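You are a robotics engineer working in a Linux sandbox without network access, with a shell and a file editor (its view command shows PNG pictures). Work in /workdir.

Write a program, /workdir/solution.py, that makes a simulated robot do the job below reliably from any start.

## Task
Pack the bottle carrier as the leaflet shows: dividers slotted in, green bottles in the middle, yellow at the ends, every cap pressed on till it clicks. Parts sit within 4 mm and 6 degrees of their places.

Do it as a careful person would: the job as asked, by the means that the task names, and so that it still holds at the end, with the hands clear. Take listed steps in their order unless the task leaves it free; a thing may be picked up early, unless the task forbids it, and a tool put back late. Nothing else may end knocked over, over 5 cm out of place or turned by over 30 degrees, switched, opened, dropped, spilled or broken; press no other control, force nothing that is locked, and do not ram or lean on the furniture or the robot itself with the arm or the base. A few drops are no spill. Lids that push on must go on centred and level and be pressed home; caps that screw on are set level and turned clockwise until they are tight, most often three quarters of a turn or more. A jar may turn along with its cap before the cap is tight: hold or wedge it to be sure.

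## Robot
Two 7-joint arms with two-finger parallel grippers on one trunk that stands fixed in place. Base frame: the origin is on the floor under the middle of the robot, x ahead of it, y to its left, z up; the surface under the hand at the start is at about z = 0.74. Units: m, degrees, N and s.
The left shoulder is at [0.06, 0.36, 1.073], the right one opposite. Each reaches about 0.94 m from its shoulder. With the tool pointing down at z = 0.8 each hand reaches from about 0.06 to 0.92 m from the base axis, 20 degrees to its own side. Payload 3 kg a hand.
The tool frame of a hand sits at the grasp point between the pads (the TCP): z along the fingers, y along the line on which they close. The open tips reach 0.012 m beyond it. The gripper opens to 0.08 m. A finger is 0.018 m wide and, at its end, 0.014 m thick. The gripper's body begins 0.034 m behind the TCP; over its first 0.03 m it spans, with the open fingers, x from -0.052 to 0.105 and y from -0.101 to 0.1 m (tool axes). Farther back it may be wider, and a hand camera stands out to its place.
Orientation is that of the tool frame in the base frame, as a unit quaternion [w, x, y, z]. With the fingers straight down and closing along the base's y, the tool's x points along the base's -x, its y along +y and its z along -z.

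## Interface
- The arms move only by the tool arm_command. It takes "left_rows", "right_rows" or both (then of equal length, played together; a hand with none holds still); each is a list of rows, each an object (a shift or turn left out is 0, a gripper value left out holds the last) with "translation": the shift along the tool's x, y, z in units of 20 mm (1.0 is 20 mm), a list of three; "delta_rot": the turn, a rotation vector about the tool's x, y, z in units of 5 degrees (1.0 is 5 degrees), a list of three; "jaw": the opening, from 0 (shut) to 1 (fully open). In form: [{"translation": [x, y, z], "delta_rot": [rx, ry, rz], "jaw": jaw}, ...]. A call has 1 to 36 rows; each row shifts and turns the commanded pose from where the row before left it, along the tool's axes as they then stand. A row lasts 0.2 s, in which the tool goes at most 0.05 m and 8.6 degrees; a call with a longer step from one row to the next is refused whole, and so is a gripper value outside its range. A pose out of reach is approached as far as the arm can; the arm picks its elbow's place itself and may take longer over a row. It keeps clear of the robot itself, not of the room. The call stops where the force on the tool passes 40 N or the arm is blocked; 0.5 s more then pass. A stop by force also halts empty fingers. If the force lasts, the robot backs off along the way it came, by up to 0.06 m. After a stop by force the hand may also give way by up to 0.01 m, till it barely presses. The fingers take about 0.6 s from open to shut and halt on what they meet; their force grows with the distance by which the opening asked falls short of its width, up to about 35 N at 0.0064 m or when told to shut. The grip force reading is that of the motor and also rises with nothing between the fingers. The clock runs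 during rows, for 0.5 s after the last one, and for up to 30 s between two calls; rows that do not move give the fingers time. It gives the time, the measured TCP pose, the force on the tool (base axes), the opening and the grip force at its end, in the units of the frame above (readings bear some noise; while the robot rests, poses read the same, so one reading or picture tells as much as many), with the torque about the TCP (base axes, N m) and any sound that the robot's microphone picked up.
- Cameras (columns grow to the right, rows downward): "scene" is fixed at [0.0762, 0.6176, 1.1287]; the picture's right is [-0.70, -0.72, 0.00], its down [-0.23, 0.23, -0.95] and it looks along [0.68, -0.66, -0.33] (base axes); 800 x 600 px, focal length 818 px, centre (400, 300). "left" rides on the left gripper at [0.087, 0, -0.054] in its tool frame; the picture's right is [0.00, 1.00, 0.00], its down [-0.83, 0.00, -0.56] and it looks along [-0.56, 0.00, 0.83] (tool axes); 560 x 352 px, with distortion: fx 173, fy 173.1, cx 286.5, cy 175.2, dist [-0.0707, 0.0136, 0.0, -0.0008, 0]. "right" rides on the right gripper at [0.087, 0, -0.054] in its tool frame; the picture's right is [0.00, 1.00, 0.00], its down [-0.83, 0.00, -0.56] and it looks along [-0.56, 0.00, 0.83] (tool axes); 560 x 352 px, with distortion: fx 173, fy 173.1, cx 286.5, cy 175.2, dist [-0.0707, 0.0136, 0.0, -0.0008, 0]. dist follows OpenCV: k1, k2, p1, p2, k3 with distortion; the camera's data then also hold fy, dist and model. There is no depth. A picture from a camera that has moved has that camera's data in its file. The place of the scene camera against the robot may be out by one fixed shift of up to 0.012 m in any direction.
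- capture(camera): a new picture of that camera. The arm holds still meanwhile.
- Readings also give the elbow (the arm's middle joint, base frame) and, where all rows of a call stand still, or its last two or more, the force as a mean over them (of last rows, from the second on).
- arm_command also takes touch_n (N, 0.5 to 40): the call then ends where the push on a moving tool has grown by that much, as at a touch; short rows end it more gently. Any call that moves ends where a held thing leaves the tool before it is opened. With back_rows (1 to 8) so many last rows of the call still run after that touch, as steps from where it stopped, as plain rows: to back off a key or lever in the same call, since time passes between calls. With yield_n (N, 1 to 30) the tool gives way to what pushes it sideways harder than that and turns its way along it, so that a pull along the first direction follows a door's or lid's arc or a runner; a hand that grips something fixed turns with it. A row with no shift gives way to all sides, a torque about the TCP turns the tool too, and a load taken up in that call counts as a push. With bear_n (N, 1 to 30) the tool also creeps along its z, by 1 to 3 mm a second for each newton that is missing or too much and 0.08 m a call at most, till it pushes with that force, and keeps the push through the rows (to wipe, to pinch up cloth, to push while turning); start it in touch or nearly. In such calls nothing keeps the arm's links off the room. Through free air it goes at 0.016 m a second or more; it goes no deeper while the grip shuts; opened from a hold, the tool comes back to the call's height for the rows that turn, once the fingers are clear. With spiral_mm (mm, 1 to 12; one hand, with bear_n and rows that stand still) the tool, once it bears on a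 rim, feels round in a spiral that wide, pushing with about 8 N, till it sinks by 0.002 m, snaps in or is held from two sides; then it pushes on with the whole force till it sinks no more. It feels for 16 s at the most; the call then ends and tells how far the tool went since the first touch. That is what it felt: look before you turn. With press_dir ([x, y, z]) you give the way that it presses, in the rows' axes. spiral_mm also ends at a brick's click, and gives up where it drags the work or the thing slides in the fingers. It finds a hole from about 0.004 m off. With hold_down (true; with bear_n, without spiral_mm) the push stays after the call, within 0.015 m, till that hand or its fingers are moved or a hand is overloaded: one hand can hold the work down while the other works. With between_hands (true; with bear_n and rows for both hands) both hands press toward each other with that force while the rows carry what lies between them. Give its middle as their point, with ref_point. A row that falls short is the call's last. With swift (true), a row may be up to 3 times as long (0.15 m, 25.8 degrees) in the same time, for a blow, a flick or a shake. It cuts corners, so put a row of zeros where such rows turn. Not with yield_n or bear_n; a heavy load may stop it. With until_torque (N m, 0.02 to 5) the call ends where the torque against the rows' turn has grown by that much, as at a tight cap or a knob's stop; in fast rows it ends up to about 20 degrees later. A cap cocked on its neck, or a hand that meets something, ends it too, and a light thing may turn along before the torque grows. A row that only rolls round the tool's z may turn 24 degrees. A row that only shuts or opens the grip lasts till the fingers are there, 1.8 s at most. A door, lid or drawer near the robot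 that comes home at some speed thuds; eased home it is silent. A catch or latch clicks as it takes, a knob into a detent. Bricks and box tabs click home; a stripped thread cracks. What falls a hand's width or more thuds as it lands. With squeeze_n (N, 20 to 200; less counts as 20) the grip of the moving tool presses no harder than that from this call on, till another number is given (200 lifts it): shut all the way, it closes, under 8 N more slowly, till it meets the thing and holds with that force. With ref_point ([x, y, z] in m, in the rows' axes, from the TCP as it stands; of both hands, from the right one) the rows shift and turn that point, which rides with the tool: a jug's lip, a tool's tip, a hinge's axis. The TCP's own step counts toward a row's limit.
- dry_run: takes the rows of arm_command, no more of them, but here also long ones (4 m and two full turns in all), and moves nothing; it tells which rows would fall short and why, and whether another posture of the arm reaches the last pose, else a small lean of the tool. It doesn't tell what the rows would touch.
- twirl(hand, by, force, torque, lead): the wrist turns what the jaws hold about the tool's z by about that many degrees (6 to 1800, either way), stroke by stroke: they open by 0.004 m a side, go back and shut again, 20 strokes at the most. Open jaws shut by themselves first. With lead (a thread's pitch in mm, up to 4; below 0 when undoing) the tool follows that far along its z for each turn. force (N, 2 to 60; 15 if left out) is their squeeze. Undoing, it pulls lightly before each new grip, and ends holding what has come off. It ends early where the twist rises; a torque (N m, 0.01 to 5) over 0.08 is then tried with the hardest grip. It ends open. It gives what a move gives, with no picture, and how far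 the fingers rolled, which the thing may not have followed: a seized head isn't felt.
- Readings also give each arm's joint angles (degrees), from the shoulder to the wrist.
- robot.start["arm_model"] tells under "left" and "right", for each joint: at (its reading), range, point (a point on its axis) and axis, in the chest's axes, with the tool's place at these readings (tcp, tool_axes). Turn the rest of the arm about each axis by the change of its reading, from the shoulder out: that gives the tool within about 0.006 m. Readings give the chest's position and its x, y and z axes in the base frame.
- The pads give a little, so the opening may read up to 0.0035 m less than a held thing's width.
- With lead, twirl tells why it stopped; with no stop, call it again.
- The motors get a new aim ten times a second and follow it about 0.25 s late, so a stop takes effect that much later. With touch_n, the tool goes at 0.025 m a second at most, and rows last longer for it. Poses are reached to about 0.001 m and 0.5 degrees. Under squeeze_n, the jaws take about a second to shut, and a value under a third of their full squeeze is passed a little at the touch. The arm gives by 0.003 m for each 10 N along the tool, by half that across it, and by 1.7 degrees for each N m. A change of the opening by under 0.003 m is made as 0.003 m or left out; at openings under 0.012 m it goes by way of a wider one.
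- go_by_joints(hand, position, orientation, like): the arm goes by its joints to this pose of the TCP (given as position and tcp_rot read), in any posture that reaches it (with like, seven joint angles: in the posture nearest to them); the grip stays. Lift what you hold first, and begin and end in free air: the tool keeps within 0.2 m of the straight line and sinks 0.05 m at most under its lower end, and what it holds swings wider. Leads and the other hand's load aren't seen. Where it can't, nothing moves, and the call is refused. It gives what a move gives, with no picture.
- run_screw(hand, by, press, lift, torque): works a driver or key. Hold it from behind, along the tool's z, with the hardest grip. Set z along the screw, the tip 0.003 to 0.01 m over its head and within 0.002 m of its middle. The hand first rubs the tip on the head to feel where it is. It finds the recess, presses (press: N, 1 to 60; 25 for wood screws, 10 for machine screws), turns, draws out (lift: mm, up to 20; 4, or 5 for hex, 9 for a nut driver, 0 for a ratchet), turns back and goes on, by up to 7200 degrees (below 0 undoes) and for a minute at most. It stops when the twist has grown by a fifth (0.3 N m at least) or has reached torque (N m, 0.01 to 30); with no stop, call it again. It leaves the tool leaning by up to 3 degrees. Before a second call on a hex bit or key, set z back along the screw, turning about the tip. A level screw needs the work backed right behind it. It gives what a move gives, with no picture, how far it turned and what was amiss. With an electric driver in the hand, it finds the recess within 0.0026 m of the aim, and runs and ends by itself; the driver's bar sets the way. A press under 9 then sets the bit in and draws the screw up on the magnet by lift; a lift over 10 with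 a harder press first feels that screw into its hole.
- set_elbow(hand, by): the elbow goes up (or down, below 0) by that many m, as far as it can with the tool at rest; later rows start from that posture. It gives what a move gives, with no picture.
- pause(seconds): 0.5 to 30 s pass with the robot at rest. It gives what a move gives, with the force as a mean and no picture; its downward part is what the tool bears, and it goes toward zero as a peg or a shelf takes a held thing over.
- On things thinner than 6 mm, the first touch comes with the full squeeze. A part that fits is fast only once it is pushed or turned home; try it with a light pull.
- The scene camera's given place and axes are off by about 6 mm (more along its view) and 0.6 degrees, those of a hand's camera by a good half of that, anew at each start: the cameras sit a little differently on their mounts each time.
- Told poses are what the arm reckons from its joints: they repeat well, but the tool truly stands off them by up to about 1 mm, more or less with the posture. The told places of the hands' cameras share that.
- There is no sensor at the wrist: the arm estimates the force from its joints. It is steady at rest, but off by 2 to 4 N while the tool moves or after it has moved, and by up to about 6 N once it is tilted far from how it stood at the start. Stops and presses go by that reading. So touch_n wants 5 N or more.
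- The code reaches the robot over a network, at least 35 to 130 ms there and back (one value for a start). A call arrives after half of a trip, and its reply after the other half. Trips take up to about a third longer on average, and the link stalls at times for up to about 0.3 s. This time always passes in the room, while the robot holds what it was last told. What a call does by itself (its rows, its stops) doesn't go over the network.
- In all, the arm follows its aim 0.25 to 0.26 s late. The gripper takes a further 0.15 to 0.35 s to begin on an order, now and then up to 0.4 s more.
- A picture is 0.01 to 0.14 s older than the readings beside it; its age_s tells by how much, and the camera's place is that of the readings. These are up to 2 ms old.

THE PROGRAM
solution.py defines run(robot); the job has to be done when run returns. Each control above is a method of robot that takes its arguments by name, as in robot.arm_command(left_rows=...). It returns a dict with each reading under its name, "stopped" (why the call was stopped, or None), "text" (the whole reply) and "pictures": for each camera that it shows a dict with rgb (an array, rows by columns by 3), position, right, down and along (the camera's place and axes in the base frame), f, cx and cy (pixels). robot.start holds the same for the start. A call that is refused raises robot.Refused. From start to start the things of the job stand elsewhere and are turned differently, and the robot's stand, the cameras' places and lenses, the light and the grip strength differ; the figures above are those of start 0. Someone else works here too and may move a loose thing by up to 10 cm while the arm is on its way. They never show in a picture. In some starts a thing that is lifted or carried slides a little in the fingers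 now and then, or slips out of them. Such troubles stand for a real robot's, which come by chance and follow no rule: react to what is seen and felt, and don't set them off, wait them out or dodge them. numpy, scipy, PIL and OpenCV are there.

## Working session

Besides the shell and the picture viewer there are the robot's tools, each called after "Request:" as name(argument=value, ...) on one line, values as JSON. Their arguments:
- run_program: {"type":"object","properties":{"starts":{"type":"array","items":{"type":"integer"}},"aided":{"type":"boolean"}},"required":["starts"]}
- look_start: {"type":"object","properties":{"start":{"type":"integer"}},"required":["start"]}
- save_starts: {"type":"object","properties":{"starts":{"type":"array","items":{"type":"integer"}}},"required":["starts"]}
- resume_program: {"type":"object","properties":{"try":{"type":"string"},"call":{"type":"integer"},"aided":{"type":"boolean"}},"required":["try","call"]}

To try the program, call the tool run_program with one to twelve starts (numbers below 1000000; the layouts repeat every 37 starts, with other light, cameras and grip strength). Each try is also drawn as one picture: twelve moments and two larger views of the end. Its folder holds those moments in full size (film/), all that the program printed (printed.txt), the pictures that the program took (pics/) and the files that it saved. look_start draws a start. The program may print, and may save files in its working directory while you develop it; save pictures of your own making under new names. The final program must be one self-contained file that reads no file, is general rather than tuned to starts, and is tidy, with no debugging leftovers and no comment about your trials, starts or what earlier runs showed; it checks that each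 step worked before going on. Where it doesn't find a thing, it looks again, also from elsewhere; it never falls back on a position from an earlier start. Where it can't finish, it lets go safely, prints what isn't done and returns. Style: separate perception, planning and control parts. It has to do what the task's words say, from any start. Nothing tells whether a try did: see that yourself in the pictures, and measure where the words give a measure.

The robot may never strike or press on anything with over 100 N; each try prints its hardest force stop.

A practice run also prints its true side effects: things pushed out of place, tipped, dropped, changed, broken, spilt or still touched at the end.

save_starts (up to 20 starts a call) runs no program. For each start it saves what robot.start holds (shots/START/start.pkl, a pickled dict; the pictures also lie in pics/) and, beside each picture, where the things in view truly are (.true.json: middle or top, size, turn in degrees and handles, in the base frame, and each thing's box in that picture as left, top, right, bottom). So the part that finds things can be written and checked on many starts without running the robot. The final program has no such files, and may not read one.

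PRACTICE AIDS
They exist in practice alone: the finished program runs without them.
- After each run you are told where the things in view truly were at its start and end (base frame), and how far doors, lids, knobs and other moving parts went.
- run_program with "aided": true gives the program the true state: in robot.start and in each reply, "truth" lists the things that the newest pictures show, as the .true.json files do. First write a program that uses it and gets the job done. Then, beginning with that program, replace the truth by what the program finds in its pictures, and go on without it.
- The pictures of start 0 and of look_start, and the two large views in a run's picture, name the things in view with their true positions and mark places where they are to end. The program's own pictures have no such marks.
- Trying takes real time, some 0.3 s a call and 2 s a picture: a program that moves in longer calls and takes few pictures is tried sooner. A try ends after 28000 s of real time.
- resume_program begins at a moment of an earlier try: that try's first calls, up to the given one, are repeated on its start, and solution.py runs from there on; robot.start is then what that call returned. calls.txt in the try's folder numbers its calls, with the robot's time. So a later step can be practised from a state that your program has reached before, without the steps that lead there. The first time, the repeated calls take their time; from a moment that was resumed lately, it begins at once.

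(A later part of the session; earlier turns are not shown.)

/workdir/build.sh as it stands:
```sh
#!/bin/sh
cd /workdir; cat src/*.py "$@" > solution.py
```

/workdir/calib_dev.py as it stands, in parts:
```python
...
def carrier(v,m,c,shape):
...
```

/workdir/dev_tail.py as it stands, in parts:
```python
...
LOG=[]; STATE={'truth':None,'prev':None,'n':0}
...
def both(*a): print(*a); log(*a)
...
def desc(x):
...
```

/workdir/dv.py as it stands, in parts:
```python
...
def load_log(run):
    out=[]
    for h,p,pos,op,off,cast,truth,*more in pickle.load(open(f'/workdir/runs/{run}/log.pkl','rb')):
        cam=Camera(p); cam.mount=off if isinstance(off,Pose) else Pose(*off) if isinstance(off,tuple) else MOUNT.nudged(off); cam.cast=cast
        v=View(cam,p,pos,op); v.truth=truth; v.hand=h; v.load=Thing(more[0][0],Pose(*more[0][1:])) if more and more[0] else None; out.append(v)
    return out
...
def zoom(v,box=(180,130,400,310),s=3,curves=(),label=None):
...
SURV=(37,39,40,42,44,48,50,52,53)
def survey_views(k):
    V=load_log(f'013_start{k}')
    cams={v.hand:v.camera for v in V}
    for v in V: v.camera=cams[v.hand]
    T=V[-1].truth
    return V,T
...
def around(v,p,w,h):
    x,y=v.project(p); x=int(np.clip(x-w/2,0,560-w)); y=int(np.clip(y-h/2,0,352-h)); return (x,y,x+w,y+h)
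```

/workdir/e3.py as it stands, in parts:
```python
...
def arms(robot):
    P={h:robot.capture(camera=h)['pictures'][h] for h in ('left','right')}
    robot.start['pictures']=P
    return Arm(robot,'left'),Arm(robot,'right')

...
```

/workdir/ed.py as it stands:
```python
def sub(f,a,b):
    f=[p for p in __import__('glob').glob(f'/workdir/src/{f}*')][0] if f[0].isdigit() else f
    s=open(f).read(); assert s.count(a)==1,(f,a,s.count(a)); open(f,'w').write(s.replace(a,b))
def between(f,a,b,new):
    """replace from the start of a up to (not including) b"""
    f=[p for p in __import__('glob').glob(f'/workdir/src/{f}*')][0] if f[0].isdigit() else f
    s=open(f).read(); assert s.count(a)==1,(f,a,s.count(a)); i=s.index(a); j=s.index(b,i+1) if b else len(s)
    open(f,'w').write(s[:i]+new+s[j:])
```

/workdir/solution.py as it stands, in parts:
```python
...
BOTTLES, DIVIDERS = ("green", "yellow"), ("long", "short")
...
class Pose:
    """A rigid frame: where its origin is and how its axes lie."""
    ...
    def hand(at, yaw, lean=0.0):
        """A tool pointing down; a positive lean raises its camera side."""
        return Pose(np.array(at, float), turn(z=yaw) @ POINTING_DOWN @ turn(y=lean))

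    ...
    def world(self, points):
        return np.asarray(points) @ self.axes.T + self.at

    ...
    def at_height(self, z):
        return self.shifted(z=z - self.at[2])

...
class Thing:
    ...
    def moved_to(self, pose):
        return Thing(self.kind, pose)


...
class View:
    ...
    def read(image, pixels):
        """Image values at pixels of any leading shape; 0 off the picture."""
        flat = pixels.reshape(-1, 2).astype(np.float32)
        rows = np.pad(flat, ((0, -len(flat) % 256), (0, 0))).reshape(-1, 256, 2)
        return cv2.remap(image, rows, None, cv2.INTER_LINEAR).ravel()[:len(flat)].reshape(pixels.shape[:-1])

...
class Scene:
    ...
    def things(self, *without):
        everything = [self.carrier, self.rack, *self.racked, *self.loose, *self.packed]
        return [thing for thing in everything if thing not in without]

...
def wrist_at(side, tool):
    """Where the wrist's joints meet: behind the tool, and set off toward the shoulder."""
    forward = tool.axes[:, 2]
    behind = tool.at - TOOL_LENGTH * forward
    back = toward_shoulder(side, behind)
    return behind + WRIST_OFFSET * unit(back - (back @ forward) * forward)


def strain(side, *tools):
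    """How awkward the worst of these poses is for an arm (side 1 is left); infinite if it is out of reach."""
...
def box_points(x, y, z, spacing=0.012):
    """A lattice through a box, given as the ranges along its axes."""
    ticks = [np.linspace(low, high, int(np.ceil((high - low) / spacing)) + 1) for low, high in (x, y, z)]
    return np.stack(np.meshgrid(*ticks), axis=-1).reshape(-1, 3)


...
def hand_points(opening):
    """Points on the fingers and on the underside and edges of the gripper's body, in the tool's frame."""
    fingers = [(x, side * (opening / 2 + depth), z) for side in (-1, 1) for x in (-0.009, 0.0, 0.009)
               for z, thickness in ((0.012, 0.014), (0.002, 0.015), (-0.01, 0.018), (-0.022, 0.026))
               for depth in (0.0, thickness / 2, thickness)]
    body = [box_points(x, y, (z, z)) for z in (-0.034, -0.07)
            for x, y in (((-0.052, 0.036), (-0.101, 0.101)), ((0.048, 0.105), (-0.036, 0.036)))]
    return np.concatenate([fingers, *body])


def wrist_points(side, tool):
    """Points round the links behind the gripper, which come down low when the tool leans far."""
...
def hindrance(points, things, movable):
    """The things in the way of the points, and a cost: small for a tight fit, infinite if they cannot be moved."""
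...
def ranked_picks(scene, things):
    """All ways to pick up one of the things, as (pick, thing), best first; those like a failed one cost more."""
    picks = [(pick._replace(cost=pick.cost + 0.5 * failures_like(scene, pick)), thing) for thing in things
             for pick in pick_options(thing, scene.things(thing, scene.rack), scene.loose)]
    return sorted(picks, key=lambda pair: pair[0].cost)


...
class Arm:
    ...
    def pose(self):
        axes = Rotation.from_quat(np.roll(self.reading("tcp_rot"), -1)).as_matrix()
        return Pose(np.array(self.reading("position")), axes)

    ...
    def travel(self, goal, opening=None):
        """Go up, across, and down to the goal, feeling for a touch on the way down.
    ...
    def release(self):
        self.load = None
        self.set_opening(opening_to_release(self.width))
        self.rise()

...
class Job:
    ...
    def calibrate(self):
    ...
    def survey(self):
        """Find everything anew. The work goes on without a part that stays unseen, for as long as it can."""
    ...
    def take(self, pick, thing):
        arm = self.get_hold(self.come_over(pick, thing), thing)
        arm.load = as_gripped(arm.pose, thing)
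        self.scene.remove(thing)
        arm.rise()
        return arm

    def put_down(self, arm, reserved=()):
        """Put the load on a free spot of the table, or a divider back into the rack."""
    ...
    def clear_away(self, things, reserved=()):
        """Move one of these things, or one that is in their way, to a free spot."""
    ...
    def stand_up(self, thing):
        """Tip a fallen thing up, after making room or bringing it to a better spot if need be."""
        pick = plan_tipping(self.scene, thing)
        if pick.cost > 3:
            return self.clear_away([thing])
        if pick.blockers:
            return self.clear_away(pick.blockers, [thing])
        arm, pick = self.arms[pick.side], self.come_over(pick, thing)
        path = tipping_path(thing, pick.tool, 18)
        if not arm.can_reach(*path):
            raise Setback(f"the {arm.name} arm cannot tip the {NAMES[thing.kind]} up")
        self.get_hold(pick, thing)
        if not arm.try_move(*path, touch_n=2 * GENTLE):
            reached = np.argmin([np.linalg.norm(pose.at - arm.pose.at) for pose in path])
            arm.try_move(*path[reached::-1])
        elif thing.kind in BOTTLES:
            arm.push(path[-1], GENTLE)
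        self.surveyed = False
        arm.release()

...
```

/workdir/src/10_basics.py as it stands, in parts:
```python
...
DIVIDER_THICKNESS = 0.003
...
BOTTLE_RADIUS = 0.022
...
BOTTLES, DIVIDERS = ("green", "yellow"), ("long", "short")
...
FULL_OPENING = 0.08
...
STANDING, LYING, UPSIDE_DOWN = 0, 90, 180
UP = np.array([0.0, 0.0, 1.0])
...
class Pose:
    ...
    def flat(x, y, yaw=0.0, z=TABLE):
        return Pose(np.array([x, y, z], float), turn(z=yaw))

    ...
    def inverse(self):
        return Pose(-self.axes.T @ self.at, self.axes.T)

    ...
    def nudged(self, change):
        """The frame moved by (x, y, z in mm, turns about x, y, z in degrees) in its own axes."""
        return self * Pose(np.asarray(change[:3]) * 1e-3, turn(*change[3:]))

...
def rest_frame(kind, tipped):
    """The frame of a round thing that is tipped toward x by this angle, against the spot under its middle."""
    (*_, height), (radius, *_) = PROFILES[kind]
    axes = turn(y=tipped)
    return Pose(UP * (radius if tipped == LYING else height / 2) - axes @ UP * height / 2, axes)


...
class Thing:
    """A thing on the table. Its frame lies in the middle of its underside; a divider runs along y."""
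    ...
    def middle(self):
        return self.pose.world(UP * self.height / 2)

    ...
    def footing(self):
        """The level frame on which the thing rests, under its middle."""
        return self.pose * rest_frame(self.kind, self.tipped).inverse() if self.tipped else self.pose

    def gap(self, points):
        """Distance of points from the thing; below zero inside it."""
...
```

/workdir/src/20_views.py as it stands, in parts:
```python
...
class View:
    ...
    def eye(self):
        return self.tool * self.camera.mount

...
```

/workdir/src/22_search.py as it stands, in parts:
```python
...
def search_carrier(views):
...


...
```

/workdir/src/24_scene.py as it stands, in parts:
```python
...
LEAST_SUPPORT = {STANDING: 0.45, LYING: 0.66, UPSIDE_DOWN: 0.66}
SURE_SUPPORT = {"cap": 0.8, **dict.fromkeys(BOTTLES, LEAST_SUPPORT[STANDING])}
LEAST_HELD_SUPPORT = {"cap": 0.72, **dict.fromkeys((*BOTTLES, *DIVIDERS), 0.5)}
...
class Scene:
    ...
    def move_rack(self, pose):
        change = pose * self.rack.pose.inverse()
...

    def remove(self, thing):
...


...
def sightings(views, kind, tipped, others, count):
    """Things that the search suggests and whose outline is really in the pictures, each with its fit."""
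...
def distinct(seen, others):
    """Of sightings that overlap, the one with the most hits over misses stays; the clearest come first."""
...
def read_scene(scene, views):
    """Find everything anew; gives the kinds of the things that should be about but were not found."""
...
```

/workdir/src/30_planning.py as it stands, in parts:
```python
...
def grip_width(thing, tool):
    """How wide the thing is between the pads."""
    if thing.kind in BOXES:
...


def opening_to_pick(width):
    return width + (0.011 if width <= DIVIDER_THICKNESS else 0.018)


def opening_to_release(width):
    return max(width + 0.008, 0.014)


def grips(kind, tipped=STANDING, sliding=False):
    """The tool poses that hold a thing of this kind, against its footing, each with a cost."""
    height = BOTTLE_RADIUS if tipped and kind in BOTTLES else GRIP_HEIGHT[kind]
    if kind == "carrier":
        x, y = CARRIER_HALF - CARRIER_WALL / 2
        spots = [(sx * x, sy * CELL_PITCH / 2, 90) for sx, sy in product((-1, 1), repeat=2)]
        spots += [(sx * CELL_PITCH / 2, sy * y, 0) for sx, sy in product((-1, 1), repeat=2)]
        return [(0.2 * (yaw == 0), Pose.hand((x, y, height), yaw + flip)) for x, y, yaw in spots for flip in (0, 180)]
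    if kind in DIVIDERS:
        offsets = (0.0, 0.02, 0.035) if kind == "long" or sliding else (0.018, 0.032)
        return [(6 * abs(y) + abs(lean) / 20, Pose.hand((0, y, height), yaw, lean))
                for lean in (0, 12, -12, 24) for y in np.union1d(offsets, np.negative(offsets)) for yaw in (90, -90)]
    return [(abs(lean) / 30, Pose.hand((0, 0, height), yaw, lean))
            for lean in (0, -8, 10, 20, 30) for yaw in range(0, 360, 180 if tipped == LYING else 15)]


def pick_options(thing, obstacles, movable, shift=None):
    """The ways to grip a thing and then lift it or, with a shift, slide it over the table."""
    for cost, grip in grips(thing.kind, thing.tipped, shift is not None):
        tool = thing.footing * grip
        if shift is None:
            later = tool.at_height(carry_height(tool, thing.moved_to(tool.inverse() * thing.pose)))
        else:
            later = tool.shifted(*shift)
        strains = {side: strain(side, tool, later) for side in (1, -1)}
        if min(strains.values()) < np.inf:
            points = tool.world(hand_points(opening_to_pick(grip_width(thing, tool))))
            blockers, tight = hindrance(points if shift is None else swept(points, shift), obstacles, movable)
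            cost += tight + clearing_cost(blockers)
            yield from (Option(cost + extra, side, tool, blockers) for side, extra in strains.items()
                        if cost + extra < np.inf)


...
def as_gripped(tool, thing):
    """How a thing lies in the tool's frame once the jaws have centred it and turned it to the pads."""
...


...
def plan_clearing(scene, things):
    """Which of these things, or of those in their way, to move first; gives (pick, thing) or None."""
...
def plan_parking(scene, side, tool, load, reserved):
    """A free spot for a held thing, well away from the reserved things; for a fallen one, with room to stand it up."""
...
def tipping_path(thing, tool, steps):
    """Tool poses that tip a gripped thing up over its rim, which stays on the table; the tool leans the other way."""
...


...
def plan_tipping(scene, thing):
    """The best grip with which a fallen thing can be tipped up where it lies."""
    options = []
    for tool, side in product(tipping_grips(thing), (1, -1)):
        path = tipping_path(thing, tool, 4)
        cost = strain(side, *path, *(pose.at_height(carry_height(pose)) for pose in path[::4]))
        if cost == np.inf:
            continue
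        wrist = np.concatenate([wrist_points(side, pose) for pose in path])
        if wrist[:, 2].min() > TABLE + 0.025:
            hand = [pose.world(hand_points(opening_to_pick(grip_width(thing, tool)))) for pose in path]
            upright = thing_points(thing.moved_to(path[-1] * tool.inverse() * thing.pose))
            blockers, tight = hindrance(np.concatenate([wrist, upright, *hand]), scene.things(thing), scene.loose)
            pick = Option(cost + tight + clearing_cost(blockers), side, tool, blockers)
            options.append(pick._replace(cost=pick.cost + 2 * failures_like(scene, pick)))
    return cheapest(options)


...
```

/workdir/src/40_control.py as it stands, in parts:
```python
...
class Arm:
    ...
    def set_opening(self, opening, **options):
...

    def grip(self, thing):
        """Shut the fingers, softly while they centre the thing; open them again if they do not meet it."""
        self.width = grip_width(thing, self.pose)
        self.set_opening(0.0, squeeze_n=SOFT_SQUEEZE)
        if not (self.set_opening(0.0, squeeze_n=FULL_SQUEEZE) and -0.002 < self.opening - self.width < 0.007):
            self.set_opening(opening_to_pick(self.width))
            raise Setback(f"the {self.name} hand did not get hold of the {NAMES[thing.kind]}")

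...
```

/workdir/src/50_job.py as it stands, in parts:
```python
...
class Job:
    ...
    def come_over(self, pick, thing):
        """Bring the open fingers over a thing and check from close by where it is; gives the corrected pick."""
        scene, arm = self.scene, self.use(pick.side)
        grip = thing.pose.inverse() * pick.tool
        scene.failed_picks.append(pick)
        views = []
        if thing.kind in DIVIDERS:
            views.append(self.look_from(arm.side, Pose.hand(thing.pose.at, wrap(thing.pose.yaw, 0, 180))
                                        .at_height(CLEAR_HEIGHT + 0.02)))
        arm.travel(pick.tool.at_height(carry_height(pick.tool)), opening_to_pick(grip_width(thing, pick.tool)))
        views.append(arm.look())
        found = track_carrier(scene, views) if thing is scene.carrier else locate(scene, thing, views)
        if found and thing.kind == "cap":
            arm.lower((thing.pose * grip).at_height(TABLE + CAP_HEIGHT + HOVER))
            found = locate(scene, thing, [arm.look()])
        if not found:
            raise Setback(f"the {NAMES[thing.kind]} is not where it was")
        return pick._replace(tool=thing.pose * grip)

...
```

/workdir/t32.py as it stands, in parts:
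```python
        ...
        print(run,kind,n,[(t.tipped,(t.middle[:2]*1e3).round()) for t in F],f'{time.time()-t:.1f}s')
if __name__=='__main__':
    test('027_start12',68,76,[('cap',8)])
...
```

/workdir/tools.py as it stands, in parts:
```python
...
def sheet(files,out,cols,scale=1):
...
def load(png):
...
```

```bash
cd /workdir && python - <<'E'
from ed import *
sub('30','''    """Points on the fingers and on the underside and edges of the gripper's body, in the tool's frame."""''','''    """Points on the fingers and on the underside, back and edges of the gripper's body, in the tool's frame."""''')
sub('30','''    return np.concatenate([fingers, *body])''','''    return np.concatenate([fingers, *body, box_points((-0.052, -0.052), (-0.101, 0.101), (-0.094, -0.046))])''')
sub('50','''            return self.clear_away(pick.blockers, [thing])
        arm, pick =''','''            return self.clear_away(pick.blockers, [thing, thing.moved_to(Pose(wrist_at(pick.side, pick.tool)))])
        arm, pick =''')
E
cat > e9.py <<'E'
def run(robot):
    job=Job(robot); S=job.scene
    rng=np.random.default_rng(int(robot.start['left_position'][0]*1e4))
    def tilts(): return [(x['name'][-3:],np.array(x['centre'][:2])*1e3,x['tilt']) for x in STATE['truth'] if x['tilt']>5]
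    try:
        job.calibrate(); job.survey()
        for kind in ('cap','cap',rng.choice(BOTTLES)):
          try:
            picks=[p for p in ranked_picks(S,[t for t in S.loose if t.kind==kind and not t.tipped and (kind!='cap' or t.pose.at[1]>0)]) if not p[0].blockers]
            pick,thing=picks[rng.integers(min(len(picks),30))]
            arm=job.take(pick,thing)
            for k in range(100):
                at=np.array([*thing.pose.xy+rng.normal(0,0.03,2),0.83 if kind=='cap' else 0.885])
                tool=Pose.hand(at,rng.uniform(-180,180),48)
                if strain(arm.side,tool,tool.at_height(1.0))<0.5 and hindrance(np.concatenate([tool.world(hand_points(0.04)),wrist_points(arm.side,tool),tool.world([[0,0,z] for z in (0.05,0.1,0.14) if kind!='cap'] or [[0,0,0]])]),S.things(),())[1]<0.3: break
            try: arm.travel(tool)
            finally: arm.release()
          except Setback as e: both('sabotage:',e); job.survey()
        job.surveyed=False
        for n in range(30):
            try:
                holder=next((a for a in job.arms.values() if a.load),None)
                if holder: job.put_down(holder)
                elif not job.surveyed:
                    job.survey(); both('truth',tilts(),'seen',[desc(t) for t in S.loose if t.tipped],len(S.loose))
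                else:
                    fallen=[t for t in S.loose if t.tipped]
                    if not fallen: break
                    job.stand_up(fallen[0])
            except Setback as e: job.surveyed=False
    except Exception: both(traceback.format_exc())
    finally:
        both('calls',STATE['n'],'looks',len(LOG)); pickle.dump(LOG,open('log.pkl','wb'))
E
./build.sh dev_tail.py e9.py && python -c "import ast;ast.parse(open('solution.py').read())"
```

```text
(no output)
```

Request:
run_program(starts=[12,18,1,7], aided=true)

```text
start 12: the program ran to its end; ended at 310 s after 170 calls; force stops 0; side effects: none; picture: runs/031_start12/film.png
truly, at the start (base frame, m): long divider middle [0.844, 0.029, 0.773], turned -92.0 degrees; short divider middle [0.742, 0.032, 0.773], turned -92.0 degrees; short divider middle [0.776, 0.031, 0.773], turned -92.0 degrees; short divider middle [0.81, 0.03, 0.773], turned -92.0 degrees; refill bottle middle [0.675, 0.173, 0.809], turned -116.0 degrees; refill bottle middle [0.777, 0.152, 0.809], turned -52.0 degrees; refill bottle middle [0.682, 0.316, 0.809], turned 0.0 degrees; refill bottle middle [0.821, 0.239, 0.809], turned 56.0 degrees; refill bottle middle [0.766, -0.104, 0.809], turned 95.0 degrees; refill bottle middle [0.831, -0.186, 0.809], turned 175.0 degrees; refill bottle middle [0.683, -0.258, 0.809], turned 171.0 degrees; refill bottle middle [0.784, -0.272, 0.809], turned -112.0 degrees; bottle cap middle [0.563, 0.177, 0.751], turned 62.0 degrees; bottle cap middle [0.435, 0.212, 0.751], turned -140.0 degrees; bottle cap middle [0.611, 0.264, 0.751], turned 58.0 degrees; bottle cap middle [0.528, 0.295, 0.751], turned -17.0 degrees
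truly, at the end (base frame, m): long divider middle [0.844, 0.029, 0.773], turned -92.0 degrees; short divider middle [0.742, 0.032, 0.773], turned -92.0 degrees; short divider middle [0.776, 0.031, 0.773], turned -92.0 degrees; short divider middle [0.81, 0.03, 0.773], turned -92.0 degrees; refill bottle middle [0.675, 0.173, 0.809], turned -116.0 degrees; refill bottle middle [0.777, 0.152, 0.809], turned -52.0 degrees; refill bottle middle [0.679, 0.316, 0.809], turned 0.0 degrees; refill bottle middle [0.821, 0.239, 0.809], turned 56.0 degrees; refill bottle middle [0.766, -0.104, 0.809], turned 95.0 degrees; refill bottle middle [0.831, -0.186, 0.809], turned 175.0 degrees; refill bottle middle [0.683, -0.258, 0.809], turned 171.0 degrees; refill bottle middle [0.784, -0.272, 0.809], turned -112.0 degrees; bottle cap middle [0.563, 0.177, 0.751], turned 62.0 degrees; bottle cap middle [0.424, 0.129, 0.751], turned -10.0 degrees; bottle cap middle [0.611, 0.264, 0.751], turned 58.0 degrees; bottle cap middle [0.487, 0.339, 0.754], turned 121.0 degrees
!! call 77 look 26 in take: the yellow bottle slipped out of the left hand
sabotage: the yellow bottle slipped out of the left hand
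truth [('cap', array([392., 182.]), 180), ('cap', array([487., 339.]), 90)] seen ['cap[390.4 181.6]<180 yaw -0>', 'cap[485.1 338.6]<90 yaw 30>'] 16
truth [('cap', array([409., 154.]), 88), ('cap', array([487., 339.]), 90)] seen ['cap[407.6 152.7]<90 yaw 121>'] 16
truth [('cap', array([487., 339.]), 90)] seen [] 16
calls 168 looks 63

start 18: the program ran to its end; ended at 632 s after 381 calls; force stops 0; side effects: none; picture: runs/031_start18/film.png
truly, at the start (base frame, m): long divider middle [0.896, 0.055, 0.773], turned -97.0 degrees; short divider middle [0.795, 0.067, 0.773], turned -97.0 degrees; short divider middle [0.828, 0.063, 0.773], turned -97.0 degrees; short divider middle [0.862, 0.059, 0.773], turned -97.0 degrees; refill bottle middle [0.69, 0.21, 0.809], turned -85.0 degrees; refill bottle middle [0.762, 0.204, 0.809], turned -62.0 degrees; refill bottle middle [0.844, 0.206, 0.809], turned -6.0 degrees; refill bottle middle [0.808, 0.284, 0.809], turned 46.0 degrees; refill bottle middle [0.651, -0.121, 0.809], turned 130.0 degrees; refill bottle middle [0.813, -0.155, 0.809], turned 128.0 degrees; refill bottle middle [0.727, -0.207, 0.809], turned -164.0 degrees; refill bottle middle [0.841, -0.256, 0.809], turned -96.0 degrees; bottle cap middle [0.588, 0.143, 0.751], turned -170.0 degrees; bottle cap middle [0.715, 0.325, 0.751], turned 54.0 degrees; bottle cap middle [0.498, 0.312, 0.751], turned -19.0 degrees; bottle cap middle [0.569, 0.378, 0.751], turned 91.0 degrees
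truly, at the end (base frame, m): long divider middle [0.896, 0.055, 0.773], turned -97.0 degrees; short divider middle [0.795, 0.067, 0.773], turned -97.0 degrees; short divider middle [0.828, 0.063, 0.773], turned -97.0 degrees; short divider middle [0.862, 0.059, 0.773], turned -97.0 degrees; refill bottle middle [0.59, 0.216, 0.763], turned -44.0 degrees; refill bottle middle [0.602, 0.39, 0.809], turned -46.0 degrees; refill bottle middle [0.844, 0.206, 0.809], turned -6.0 degrees; refill bottle middle [0.808, 0.284, 0.809], turned 46.0 degrees; refill bottle middle [0.651, -0.121, 0.809], turned 130.0 degrees; refill bottle middle [0.813, -0.155, 0.809], turned 128.0 degrees; refill bottle middle [0.727, -0.207, 0.809], turned -164.0 degrees; refill bottle middle [0.841, -0.256, 0.809], turned -96.0 degrees; bottle cap middle [0.588, 0.143, 0.751], turned -170.0 degrees; bottle cap middle [0.715, 0.326, 0.751], turned 54.0 degrees; bottle cap middle [0.497, 0.308, 0.751], turned -16.0 degrees; bottle cap middle [0.486, 0.337, 0.751], turned -74.0 degrees
t be gripped where it is
truth [('tle', array([590., 216.]), 90), ('cap', array([486., 337.]), 180)] seen ['green[587.  214.4]<90 yaw -134>', 'cap[484.9 337.5]<180 yaw -0>'] 16
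!! call 255 look 101 in clear_away: a part cannot be gripped where it is
truth [('tle', array([590., 216.]), 90), ('cap', array([486., 337.]), 180)] seen ['green[586.9 214.5]<90 yaw -134>', 'cap[484.9 337.2]<180 yaw -0>'] 16
!! call 273 look 109 in clear_away: a part cannot be gripped where it is
truth [('tle', array([590., 216.]), 90), ('cap', array([486., 337.]), 180)] seen ['green[587.2 214.5]<90 yaw -134>', 'cap[485.1 337.3]<180 yaw -0>'] 16
!! call 291 look 117 in clear_away: a part cannot be gripped where it is
truth [('tle', array([590., 216.]), 90), ('cap', array([486., 337.]), 180)] seen ['green[587.1 214.2]<90 yaw -134>', 'cap[485.1 337.5]<180 yaw -0>'] 16
!! call 309 look 125 in clear_away: a part cannot be gripped where it is
truth [('tle', array([590., 216.]), 90), ('cap', array([486., 337.]), 180)] seen ['green[587.1 214.1]<90 yaw -134>', 'cap[485.1 337.1]<180 yaw -0>'] 16
!! call 327 look 133 in clear_away: a part cannot be gripped where it is
truth [('tle', array([590., 216.]), 90), ('cap', array([486., 337.]), 180)] seen ['green[587.6 214.4]<90 yaw -134>', 'cap[485.3 337.3]<180 yaw -0>'] 16
!! call 345 look 141 in clear_away: a part cannot be gripped where it is
truth [('tle', array([590., 216.]), 90), ('cap', array([486., 337.]), 180)] seen ['green[587.6 214.6]<90 yaw -134>', 'cap[485.7 337.3]<180 yaw -0>'] 16
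!! call 363 look 149 in clear_away: a part cannot be gripped where it is
solution.py:110: RuntimeWarning: overflow encountered in matmul
  return (np.asarray(points) - self.at) @ self.axes
  s = (x.conj() * x).real
solution.py:313: RuntimeWarning: overflow encountered in multiply
  before_eye = ((eye - rays) * (eye - points)[:, None]).sum(axis=-1) > 0
solution.py:101: RuntimeWarning: overflow encountered in matmul
  return Pose(self.at + self.axes @ other.at, self.axes @ other.axes)
solution.py:101: RuntimeWarning: invalid value encountered in matmul
  return Pose(self.at + self.axes @ other.at, self.axes @ other.axes)
truth [('tle', array([590., 216.]), 90), ('cap', array([486., 337.]), 180)] seen ['green[587.3 214.3]<90 yaw -134>', 'cap[485.2 336.8]<180 yaw -0>'] 16
calls 381 looks 158

start 1: the program ran to its end; ended at 703 s after 363 calls; force stops 0; side effects: none; picture: runs/031_start1/film.png
truly, at the start (base frame, m): long divider middle [0.846, -0.032, 0.773], turned -91.0 degrees; short divider middle [0.744, -0.029, 0.773], turned -91.0 degrees; short divider middle [0.778, -0.03, 0.773], turned -91.0 degrees; short divider middle [0.812, -0.031, 0.773], turned -91.0 degrees; refill bottle middle [0.68, 0.212, 0.809], turned 120.0 degrees; refill bottle middle [0.753, 0.11, 0.809], turned -54.0 degrees; refill bottle middle [0.679, 0.328, 0.809], turned 11.0 degrees; refill bottle middle [0.781, 0.319, 0.809], turned 74.0 degrees; refill bottle middle [0.651, -0.185, 0.809], turned 105.0 degrees; refill bottle middle [0.731, -0.179, 0.809], turned 149.0 degrees; refill bottle middle [0.67, -0.324, 0.809], turned -171.0 degrees; refill bottle middle [0.837, -0.188, 0.809], turned -104.0 degrees; bottle cap middle [0.418, 0.046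, 0.751], turned -67.0 degrees; bottle cap middle [0.527, 0.166, 0.751], turned -153.0 degrees; bottle cap middle [0.541, 0.26, 0.751], turned 128.0 degrees; bottle cap middle [0.416, 0.316, 0.751], turned 46.0 degrees
truly, at the end (base frame, m): long divider middle [0.846, -0.032, 0.773], turned -91.0 degrees; short divider middle [0.744, -0.029, 0.773], turned -91.0 degrees; short divider middle [0.778, -0.03, 0.773], turned -91.0 degrees; short divider middle [0.812, -0.031, 0.773], turned -91.0 degrees; refill bottle middle [0.68, 0.212, 0.809], turned 120.0 degrees; refill bottle middle [0.753, 0.11, 0.809], turned -54.0 degrees; refill bottle middle [0.679, 0.328, 0.809], turned 11.0 degrees; refill bottle middle [0.781, 0.319, 0.809], turned 74.0 degrees; refill bottle middle [0.633, -0.192, 0.763], turned -110.0 degrees; refill bottle middle [0.731, -0.179, 0.809], turned 149.0 degrees; refill bottle middle [0.67, -0.324, 0.809], turned -171.0 degrees; refill bottle middle [0.837, -0.188, 0.809], turned -104.0 degrees; bottle cap middle [0.418, 0.046, 0.751], turned -67.0 degrees; bottle cap middle [0.527, 0.166, 0.751], turned -153.0 degrees; bottle cap middle [0.531, 0.133, 0.754], turned 42.0 degrees; bottle cap middle [0.36, 0.291, 0.751], turned 44.0 degrees
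33., -192.]), 90), ('cap', array([531., 133.]), 88)] seen ['yellow[ 629.8 -190.8]<90 yaw 159>', 'cap[531.6 131.9]<90 yaw -47>'] 16
!! call 183 look 74 in clear_away: a part cannot be gripped where it is
truth [('tle', array([ 633., -192.]), 90), ('cap', array([531., 133.]), 88)] seen ['yellow[ 629.7 -190.7]<90 yaw 159>', 'cap[531.7 131.9]<90 yaw -49>'] 16
!! call 201 look 82 in clear_away: a part cannot be gripped where it is
truth [('tle', array([ 633., -192.]), 90), ('cap', array([531., 133.]), 88)] seen ['yellow[ 629.7 -190.7]<90 yaw 159>', 'cap[531.5 132. ]<90 yaw -48>'] 16
!! call 219 look 90 in clear_away: a part cannot be gripped where it is
truth [('tle', array([ 633., -192.]), 90), ('cap', array([531., 133.]), 88)] seen ['yellow[ 629.7 -190.7]<90 yaw 159>', 'cap[531.9 131.9]<90 yaw -50>'] 16
!! call 237 look 98 in clear_away: a part cannot be gripped where it is
truth [('tle', array([ 633., -192.]), 90), ('cap', array([531., 133.]), 88)] seen ['yellow[ 629.7 -190.7]<90 yaw 159>', 'cap[531.6 131.8]<90 yaw -48>'] 16
!! call 255 look 106 in clear_away: a part cannot be gripped where it is
truth [('tle', array([ 633., -192.]), 90), ('cap', array([531., 133.]), 88)] seen ['yellow[ 629.8 -190.8]<90 yaw 159>', 'cap[532.  131.5]<90 yaw -51>'] 16
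!! call 273 look 114 in clear_away: a part cannot be gripped where it is
truth [('tle', array([ 633., -192.]), 90), ('cap', array([531., 133.]), 88)] seen ['yellow[ 629.7 -190.6]<90 yaw 159>', 'cap[531.7 131.9]<90 yaw -49>'] 16
!! call 291 look 122 in clear_away: a part cannot be gripped where it is
truth [('tle', array([ 633., -192.]), 90), ('cap', array([531., 133.]), 88)] seen ['yellow[ 629.8 -190.8]<90 yaw 159>', 'cap[531.8 131.8]<90 yaw -49>'] 16
!! call 309 look 130 in clear_away: a part cannot be gripped where it is
truth [('tle', array([ 633., -192.]), 90), ('cap', array([531., 133.]), 88)] seen ['yellow[ 629.8 -190.9]<90 yaw 159>', 'cap[531.6 131.6]<90 yaw -49>'] 16
!! call 327 look 138 in clear_away: a part cannot be gripped where it is
truth [('tle', array([ 633., -192.]), 90), ('cap', array([531., 133.]), 88)] seen ['yellow[ 629.8 -190.8]<90 yaw 159>', 'cap[531.8 131.6]<90 yaw -51>'] 16
!! call 345 look 146 in clear_away: a part cannot be gripped where it is
truth [('tle', array([ 633., -192.]), 90), ('cap', array([531., 133.]), 88)] seen ['yellow[ 629.9 -190.7]<90 yaw 159>', 'cap[531.9 131.9]<90 yaw -48>'] 16
!! call 363 look 154 in clear_away: a part cannot be gripped where it is
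calls 363 looks 155

start 7: the program ran to its end; ended at 765 s after 345 calls; force stops 0; side effects: none; picture: runs/031_start7/film.png
truly, at the start (base frame, m): long divider middle [0.85, -0.018, 0.773], turned -99.0 degrees; short divider middle [0.749, -0.002, 0.773], turned -99.0 degrees; short divider middle [0.783, -0.007, 0.773], turned -99.0 degrees; short divider middle [0.817, -0.012, 0.773], turned -99.0 degrees; refill bottle middle [0.634, 0.2, 0.809], turned -125.0 degrees; refill bottle middle [0.803, 0.161, 0.809], turned 66.0 degrees; refill bottle middle [0.687, 0.275, 0.809], turned 9.0 degrees; refill bottle middle [0.759, 0.298, 0.809], turned 67.0 degrees; refill bottle middle [0.74, -0.116, 0.809], turned 93.0 degrees; refill bottle middle [0.65, -0.169, 0.809], turned 146.0 degrees; refill bottle middle [0.643, -0.272, 0.809], turned 155.0 degrees; refill bottle middle [0.817, -0.177, 0.809], turned -147.0 degrees; bottle cap middle [0.472, 0.116, 0.751], turned 23.0 degrees; bottle cap middle [0.52, 0.05, 0.751], turned 170.0 degrees; bottle cap middle [0.401, 0.202, 0.751], turned 74.0 degrees; bottle cap middle [0.441, 0.319, 0.751], turned -56.0 degrees
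truly, at the end (base frame, m): long divider middle [0.85, -0.018, 0.773], turned -99.0 degrees; short divider middle [0.749, -0.002, 0.773], turned -99.0 degrees; short divider middle [0.783, -0.007, 0.773], turned -99.0 degrees; short divider middle [0.817, -0.012, 0.773], turned -99.0 degrees; refill bottle middle [0.505, 0.24, 0.809], turned -125.0 degrees; refill bottle middle [0.803, 0.161, 0.809], turned 66.0 degrees; refill bottle middle [0.368, 0.312, 0.809], turned 62.0 degrees; refill bottle middle [0.504, 0.36, 0.809], turned 67.0 degrees; refill bottle middle [0.74, -0.116, 0.809], turned 93.0 degrees; refill bottle middle [0.65, -0.169, 0.809], turned 146.0 degrees; refill bottle middle [0.643, -0.272, 0.809], turned 155.0 degrees; refill bottle middle [0.817, -0.177, 0.809], turned -147.0 degrees; bottle cap middle [0.369, 0.039, 0.751], turned -7.0 degrees; bottle cap middle [0.446, 0.08, 0.751], turned -145.0 degrees; bottle cap middle [0.374, -0.139, 0.751], turned -158.0 degrees; bottle cap middle [0.441, 0.319, 0.751], turned -56.0 degrees
truth [('cap', array([451., 139.]), 90)] seen ['yellow[664.  264.1]<90 yaw -53>', 'cap[565.2  56.7]<180 yaw -0>', 'cap[451.4 138.2]<90 yaw -84>'] 16
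truth [('cap', array([451., 139.]), 90)] seen ['cap[446.5  17.9]<180 yaw -0>', 'cap[409.4 -38.6]<90 yaw 172>'] 16
truth [('cap', array([445., -12.]), 88), ('cap', array([410., -38.]), 88)] seen ['cap[445.4 -13. ]<90 yaw 87>', 'cap[409.4 -38.4]<90 yaw -10>'] 16
truth [('cap', array([ 369., -159.]), 88)] seen ['cap[ 368.9 -159.1]<90 yaw -107>'] 16
!! call 280 look 83 in stand_up: the cap is not where it was
truth [('cap', array([ 369., -159.]), 88)] seen ['cap[ 369.5 -159. ]<90 yaw -108>'] 16
truth [] seen [] 16
calls 341 looks 105
```

```bash
cd /workdir && cat > t35.py <<'E'
from dv import *
p=Pose.flat(0.6,0,17)
for i in range(36):
    p=p.nudged((0,0,0,0,0,.1))*(p.inverse()*p)
    if i%5==0: print(i,np.abs(p.axes.T@p.axes-np.eye(3)).max())
V=load_log('031_start12'); print(len(V))
for lo in (len(V)-8,):
    views=V[lo:lo+8]
    car=Thing('carrier',search_carrier(views)[0])
    for tipped in (0,180,90):
        for t,f in distinct(list(sightings(views,'cap',tipped,[car],12)),[car]): print(tipped,t.footing.xy*1e3,round(t.pose.yaw),f'{f.support:.2f}',f.count)
ims=[]
for v in views[:4]:
    ims.append(zoom(v,around(v,np.array([.487,.339,.755]),60,60),5))
sheet(ims,'v1.png',4)
E
python t35.py; grep -c carrier_in runs/027*/log.txt
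```

```text
0 2.220446049250313e-16
5 5.4289905904170155e-14
10 1.3176459923158745e-11
15 3.1981103321143678e-09
20 7.762114345721827e-07
25 0.00018837224005463504
30 0.0446474638161517
35 0.9685144032560794
63
0 [ 638.94 -179.87] 0 1.00 72
0 [ 596.28 -329.39] 0 1.00 72
0 [610.16 264.07] 0 1.00 72
0 [ 618.4  -416.46] 0 1.00 72
0 [561.65 177.18] 0 1.00 72
0 [ 568.23 -207.39] 0 1.00 72
0 [422.83 128.09] 0 1.00 36
0 [486.83 340.16] 0 0.83 15
0 [814.19 239.24] 0 0.54 39
90 [485.46 338.14] 26 1.00 22
runs/027_start12/log.txt:30
runs/027_start17/log.txt:24
runs/027_start18/log.txt:22
runs/027_start19/log.txt:12
runs/027_start38/log.txt:22
runs/027_start46/log.txt:23
```

View /workdir/v1.png

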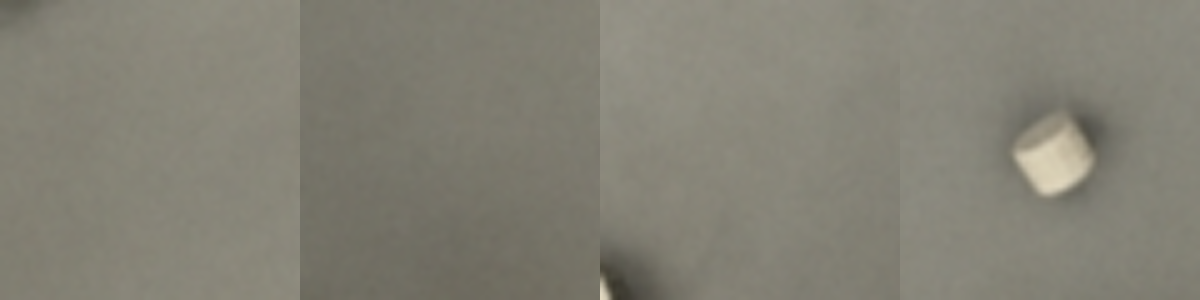

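```bash
cd /workdir && python - <<'E'
from ed import *
sub('10','''        return Pose(-self.axes.T @ self.at, self.axes.T)''','''        back = np.linalg.inv(self.axes)        # the transpose would let rounding errors grow from fit to fit
        return Pose(-back @ self.at, back)''')
sub('24','SURE_SUPPORT = {"cap": 0.8,','SURE_SUPPORT = {"cap": 0.93,')
E
python t35.py | head -8; cat runs/02[4-7]*/log.txt | grep 'locate cap' | awk '{print $3,$5}' | sort | uniq -c; cat t33.py
```

```text
0 8.007346878317379e-18
5 2.220446049250313e-16
10 8.881784197001252e-16
15 1.1102230246251565e-15
20 1.5543122344752192e-15
25 1.7763568394002505e-15
30 2.4424906541753444e-15
35 2.220446049250313e-15
      1 True 0.83
      1 True 0.89
      8 True 0.94
     51 True 1.00
from dv import *
S=Scene(); V=load_log('027_start18')[52:60]
for s in S.seats[:5]: s.filled=True
print(read_scene(S,V)); S.homes={'carrier':S.carrier.pose}
th=[t for t in S.loose if t.tipped][0]
t=time.time(); print(plan_tipping(S,th),time.time()-t)
pick,thing=plan_clearing(S,[th]); print(pick,thing.kind,thing.tipped,time.time()-t)
pick=ranked_picks(S,[th])[0][0]; load=as_gripped(pick.tool,th); S.remove(th); print(pick.cost,[(b.kind,b.pose.xy) for b in pick.blockers],grip_width(th,pick.tool))
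put=plan_parking(S,pick.side,pick.tool,load,[th]); print(put,time.time()-t)
g=load.moved_to(put.tool*load.pose); p=plan_tipping(S,g); print(g.footing.at,g.pose.yaw,p.side,p.cost)
for q in tipping_path(g,p.tool,4): print(q.at*1e3,q.yaw,180-q.tilt,(q*p.tool.inverse()*g.pose).at*1e3,(q*p.tool.inverse()*g.pose).tilt,(q.world(hand_points(0.04))[:,2].min()-TABLE)*1e3)
for tp in (90,180):
    c=Thing('cap',Pose.flat(0.5,0.25,80)*rest_frame('cap',tp))
    for tool in tipping_grips(c)[::12 if tp==180 else 1]:
        for q in tipping_path(c,tool,2): print(tp,q.at*1e3,round(q.yaw),round(180-q.tilt),round((q*tool.inverse()*c.pose).tilt),'hand low',round((q.world(hand_points(0.047))[:,2].min()-TABLE)*1e3,1))
```

```bash
cd /workdir && cat > t36.py <<'E'
"""planning only: can a fallen thing be stood up?"""
from dv import *
import os,copy
if not os.path.exists('tmp/scenes.pkl'):
    out=[]
    for k in SURV:
        V,T=survey_views(k); S=Scene(); m=read_scene(S,V[-8:]); print(k,m)
        if not m: out.append(((S.carrier.pose.at,S.carrier.pose.yaw),(S.rack.pose.at,S.rack.pose.yaw),[(t.kind,t.pose.xy) for t in S.loose]))
    pickle.dump(out,open('tmp/scenes.pkl','wb'))
SC=pickle.load(open('tmp/scenes.pkl','rb'))
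def make(seed,kind):
    rng=np.random.default_rng(seed); c,r,L=SC[seed%len(SC)]
    S=Scene(); S.carrier.pose=Pose.flat(*c[0][:2],c[1]); S.move_rack(Pose.flat(*r[0][:2],r[1])); S.homes={'carrier':S.carrier.pose,'rack':S.rack.pose}
    S.loose=[Thing(k,Pose.flat(*xy)) for k,xy in L]
    order=['green','yellow','cap']; kind=kind or order[rng.integers(2)]
    mine=[t for t in S.loose if t.kind==kind]; victim=mine[rng.integers(len(mine))]
    S.loose=[t for t in S.loose if order.index(t.kind)>order.index(kind)]
    seats=[s for s in S.seats if s.kind==kind]
    for s in S.seats: s.filled=s.kind in DIVIDERS or order.index(s.kind)<=order.index(kind)
    seats[rng.integers(len(seats))].filled=False
    while True:
        xy=victim.pose.xy+(S.carrier.pose.xy-victim.pose.xy)*rng.choice([0,0,rng.uniform(0,0.7)])+rng.normal(0,0.05,2)
        th=Thing(kind,Pose.flat(*xy,rng.uniform(-180,180))*rest_frame(kind,90 if kind!='cap' else rng.choice([90,180])))
        axis=th.pose.world(np.outer(np.linspace(0,th.height,8),UP))
        if xy[0]<0.88 and min(o.gap(axis).min() for o in S.things())>th.half_width: break
    S.loose.append(th); return S,th
def play(S,th):
    moves=0
    for _ in range(8):
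        pick=plan_tipping(S,th)
        if pick.cost<=3 and not pick.blockers:
            if th.tipped==90: return 'ok',moves
            p=tipping_path(th,pick.tool,2)[-1]*pick.tool.inverse()*th.pose
            up=p.axes[:,2]; th.pose=Pose.flat(*th.moved_to(p).middle[:2],np.degrees(np.arctan2(up[1],up[0])))*rest_frame('cap',90); continue
        things,res=([th],[]) if pick.cost>3 else (pick.blockers,[th,th.moved_to(Pose(wrist_at(pick.side,pick.tool)))])
        plan=plan_clearing(S,things)
        if plan is None: return 'nogrip',moves
        pick,t=plan; load=as_gripped(pick.tool,t); S.remove(t)
        put=plan_parking(S,pick.side,pick.tool,load,[*res,*things,t])
        if put.tool is None: return 'nospot',moves
        t.pose=put.tool*load.pose; S.loose.append(t); moves+=1
    return 'loop',moves
if __name__=='__main__':
    kind=sys.argv[1] if sys.argv[1]!='b' else None; R=[]
    for seed in range(int(sys.argv[2])):
        S,th=make(seed,kind); d=desc=(th.kind,th.tipped,(th.footing.xy-S.carrier.pose.xy)*1e3,round(th.pose.yaw),th.footing.xy[0].round(2)); t=time.time(); r=play(S,th); R.append(r)
        if r[0]!='ok' or r[1]>2: print(seed,d,r,round(time.time()-t,1),flush=True)
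    print(Counter(R))
E
python t36.py b 1 >/dev/null; (timeout 550 python t36.py b 60 > tmp/b.txt &  timeout 550 python t36.py cap 60 > tmp/c.txt; wait); cat tmp/b.txt tmp/c.txt
```

```text
2 ('yellow', 90, array([-136.11, -102.11]), 82, np.float64(0.51)) ('nogrip', 0) 0.0
4 ('yellow', 90, array([ 80.99, 174.57]), 145, np.float64(0.72)) ('nogrip', 0) 0.0
6 ('green', 90, array([113.12, 163.96]), -61, np.float64(0.75)) ('nogrip', 0) 0.0
12 ('yellow', 90, array([  34.26, -197.52]), -179, np.float64(0.68)) ('nogrip', 0) 0.0
13 ('yellow', 90, array([ 73.25, 136.15]), 161, np.float64(0.71)) ('nogrip', 0) 0.0
18 ('yellow', 90, array([  32.82, -161.1 ]), 23, np.float64(0.72)) ('nogrip', 0) 0.0
20 ('yellow', 90, array([   1.82, -171.38]), -154, np.float64(0.64)) ('nogrip', 0) 0.0
25 ('yellow', 90, array([ 101.23, -107.94]), 96, np.float64(0.74)) ('nogrip', 0) 0.0
39 ('yellow', 90, array([ -52.93, -215.9 ]), 105, np.float64(0.59)) ('nogrip', 1) 0.5
41 ('yellow', 90, array([ 25.14, 205.88]), -54, np.float64(0.67)) ('nogrip', 0) 0.0
49 ('green', 90, array([  46.97, -157.78]), -10, np.float64(0.69)) ('nogrip', 0) 0.0
52 ('yellow', 90, array([102.78, 177.41]), 169, np.float64(0.74)) ('nogrip', 0) 0.0
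54 ('green', 90, array([ 80.21, 178.16]), -9, np.float64(0.77)) ('nogrip', 0) 0.0
59 ('yellow', 90, array([ 129.48, -139.05]), -122, np.float64(0.77)) ('nogrip', 0) 0.0
Counter({('ok', 1): 37, ('nogrip', 0): 13, ('ok', 2): 7, ('ok', 0): 2, ('nogrip', 1): 1})
6 ('cap', 90, array([-133.74,  -45.54]), -61, np.float64(0.51)) ('nogrip', 0) 0.0
9 ('cap', 180, array([-70.5 ,  71.63]), 150, np.float64(0.62)) ('nogrip', 0) 0.3
16 ('cap', 90, array([-36.85, 173.53]), -172, np.float64(0.61)) ('nogrip', 0) 0.0
28 ('cap', 180, array([-70.91, -56.06]), -61, np.float64(0.57)) ('nogrip', 0) 0.4
47 ('cap', 90, array([-79.76, 121.73]), -65, np.float64(0.56)) ('nogrip', 0) 0.0
Counter({('ok', 0): 31, ('ok', 1): 24, ('nogrip', 0): 5})
```

```bash
cd /workdir && cat > t37.py <<'E'
exec(open('t36.py').read().split("if __name__")[0])
def trial(S,th,offs,skews,leans):
    fixed=[t for t in S.things(th,S.rack) if t not in S.loose]
    for off,sk,lean,flip in product(offs,skews,leans,(0,180)):
        tool=th.footing*Pose.hand((off,0,BOTTLE_RADIUS if th.kind!='cap' else 0.016),flip+sk,lean)
        if min(strain(s,tool,tool.at_height(0.95)) for s in (1,-1))==np.inf: continue
        w=2*th.half_width; op=min(0.08,round(w/np.cos(np.radians(sk))+0.018*abs(np.tan(np.radians(sk)))+0.018,3))
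        if hindrance(tool.world(hand_points(op)),fixed,())[1]<np.inf: return True
    return False
L=(0,-8,10,20,30)
for kind in (None,'cap'):
  C=[make(s,kind) for s in range(300)]; C=[c for c in C if c[1].tipped==90]
  for offs,skews,leans in (((0,),(0,),L),((0,-0.04,0.02),(0,),L),((0,),(0,20,-20),L),((0,),(0,20,-20,35,-35),L),((0,-0.04,0.02),(0,20,-20),L),((0,-0.04,0.02),(0,20,-20,35,-35),L),((0,-0.04,0.02),(0,20,-20,35,-35),(0,20))):
    if kind and len(offs)>1: continue
    print(kind,offs,skews,leans,np.mean([trial(S,th,offs,skews,leans) for S,th in C]).round(2))
E
timeout 570 python t37.py
```

```text
None (0,) (0,) (0, -8, 10, 20, 30) 0.83
None (0, -0.04, 0.02) (0,) (0, -8, 10, 20, 30) 0.89
None (0,) (0, 20, -20) (0, -8, 10, 20, 30) 0.89
None (0,) (0, 20, -20, 35, -35) (0, -8, 10, 20, 30) 0.94
None (0, -0.04, 0.02) (0, 20, -20) (0, -8, 10, 20, 30) 0.95
None (0, -0.04, 0.02) (0, 20, -20, 35, -35) (0, -8, 10, 20, 30) 0.97
None (0, -0.04, 0.02) (0, 20, -20, 35, -35) (0, 20) 0.97
cap (0,) (0,) (0, -8, 10, 20, 30) 0.77
cap (0,) (0, 20, -20) (0, -8, 10, 20, 30) 0.81
cap (0,) (0, 20, -20, 35, -35) (0, -8, 10, 20, 30) 0.87
```

```bash
cd /workdir && python - <<'E'
from ed import *
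between('30','def opening_to_pick(width):','def opening_to_release','''def opening_to_pick(thing, tool):
    """The fingers need more room round a lying thing that they take at a slant."""
    width, slant = grip_width(thing, tool), abs(tool.axes[:, 1] @ thing.pose.axes[:, 2])
    return round(min(width + (0.011 if width <= DIVIDER_THICKNESS else 0.018) + 0.03 * slant, FULL_OPENING), 3)


''')
sub('30','''    return [(abs(lean) / 30, Pose.hand((0, 0, height), yaw, lean))
            for lean in (0, -8, 10, 20, 30) for yaw in range(0, 360, 180 if tipped == LYING else 15)]
''','''    if tipped == LYING:
        offsets = (0.0, 0.02, -0.04) if kind in BOTTLES else (0.0,)
        return [(5 * abs(x) + abs(slant) / 50 + lean / 30, Pose.hand((x, 0, height), yaw + slant, lean))
                for x, slant, yaw, lean in product(offsets, (0, 20, -20, 35, -35), (0, 180), (0, 15, 30))]
    return [(abs(lean) / 30, Pose.hand((0, 0, height), yaw, lean))
            for lean in (0, -8, 10, 20, 30) for yaw in range(0, 360, 15)]
''')
sub('30','points = tool.world(hand_points(opening_to_pick(grip_width(thing, tool))))','points = tool.world(hand_points(opening_to_pick(thing, tool)))')
sub('30','hand_points(opening_to_pick(grip_width(thing, tool)))) for pose in path]','hand_points(opening_to_pick(thing, tool))) for pose in path]')
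sub('50','opening_to_pick(grip_width(thing, pick.tool))','opening_to_pick(thing, pick.tool)')
sub('40','self.set_opening(opening_to_pick(self.width))','self.set_opening(opening_to_pick(thing, self.pose))')
E
grep -n opening_to_pick src/*; (timeout 550 python t36.py b 100 > tmp/b.txt &  timeout 550 python t36.py cap 100 > tmp/c.txt; wait); cat tmp/b.txt tmp/c.txt
```

```text
src/30_planning.py:160:def opening_to_pick(thing, tool):
src/30_planning.py:200:            points = tool.world(hand_points(opening_to_pick(thing, tool)))
src/30_planning.py:332:            hand = [pose.world(hand_points(opening_to_pick(thing, tool))) for pose in path]
src/40_control.py:159:            self.set_opening(opening_to_pick(thing, self.pose))
src/50_job.py:134:        arm.travel(pick.tool.at_height(carry_height(pick.tool)), opening_to_pick(thing, pick.tool))
6 ('green', 90, array([113.12, 163.96]), -61, np.float64(0.75)) ('ok', 3) 0.5
18 ('yellow', 90, array([  32.82, -161.1 ]), 23, np.float64(0.72)) ('nogrip', 0) 0.1
20 ('yellow', 90, array([   1.82, -171.38]), -154, np.float64(0.64)) ('nogrip', 0) 0.1
59 ('yellow', 90, array([ 129.48, -139.05]), -122, np.float64(0.77)) ('nogrip', 0) 0.0
78 ('yellow', 90, array([  69.6 , -147.85]), 25, np.float64(0.71)) ('nogrip', 0) 0.1
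95 ('green', 90, array([ 26.93, 146.37]), -8, np.float64(0.67)) ('nogrip', 0) 0.1
96 ('yellow', 90, array([ -2.62, 163.79]), 158, np.float64(0.64)) ('nogrip', 0) 0.1
Counter({('ok', 1): 87, ('nogrip', 0): 6, ('ok', 2): 4, ('ok', 0): 2, ('ok', 3): 1})
9 ('cap', 180, array([-70.5 ,  71.63]), 150, np.float64(0.62)) ('nogrip', 0) 0.3
16 ('cap', 90, array([-36.85, 173.53]), -172, np.float64(0.61)) ('nogrip', 0) 0.0
28 ('cap', 180, array([-70.91, -56.06]), -61, np.float64(0.57)) ('nogrip', 0) 0.4
47 ('cap', 90, array([-79.76, 121.73]), -65, np.float64(0.56)) ('nogrip', 0) 0.0
62 ('cap', 180, array([-109.28,   27.69]), 153, np.float64(0.53)) ('nogrip', 0) 0.3
63 ('cap', 90, array([-42.71, 135.04]), -2, np.float64(0.65)) ('nogrip', 0) 0.0
82 ('cap', 90, array([ -95.73, -104.73]), 158, np.float64(0.55)) ('nogrip', 0) 0.0
Counter({('ok', 0): 61, ('ok', 1): 32, ('nogrip', 0): 7})
```

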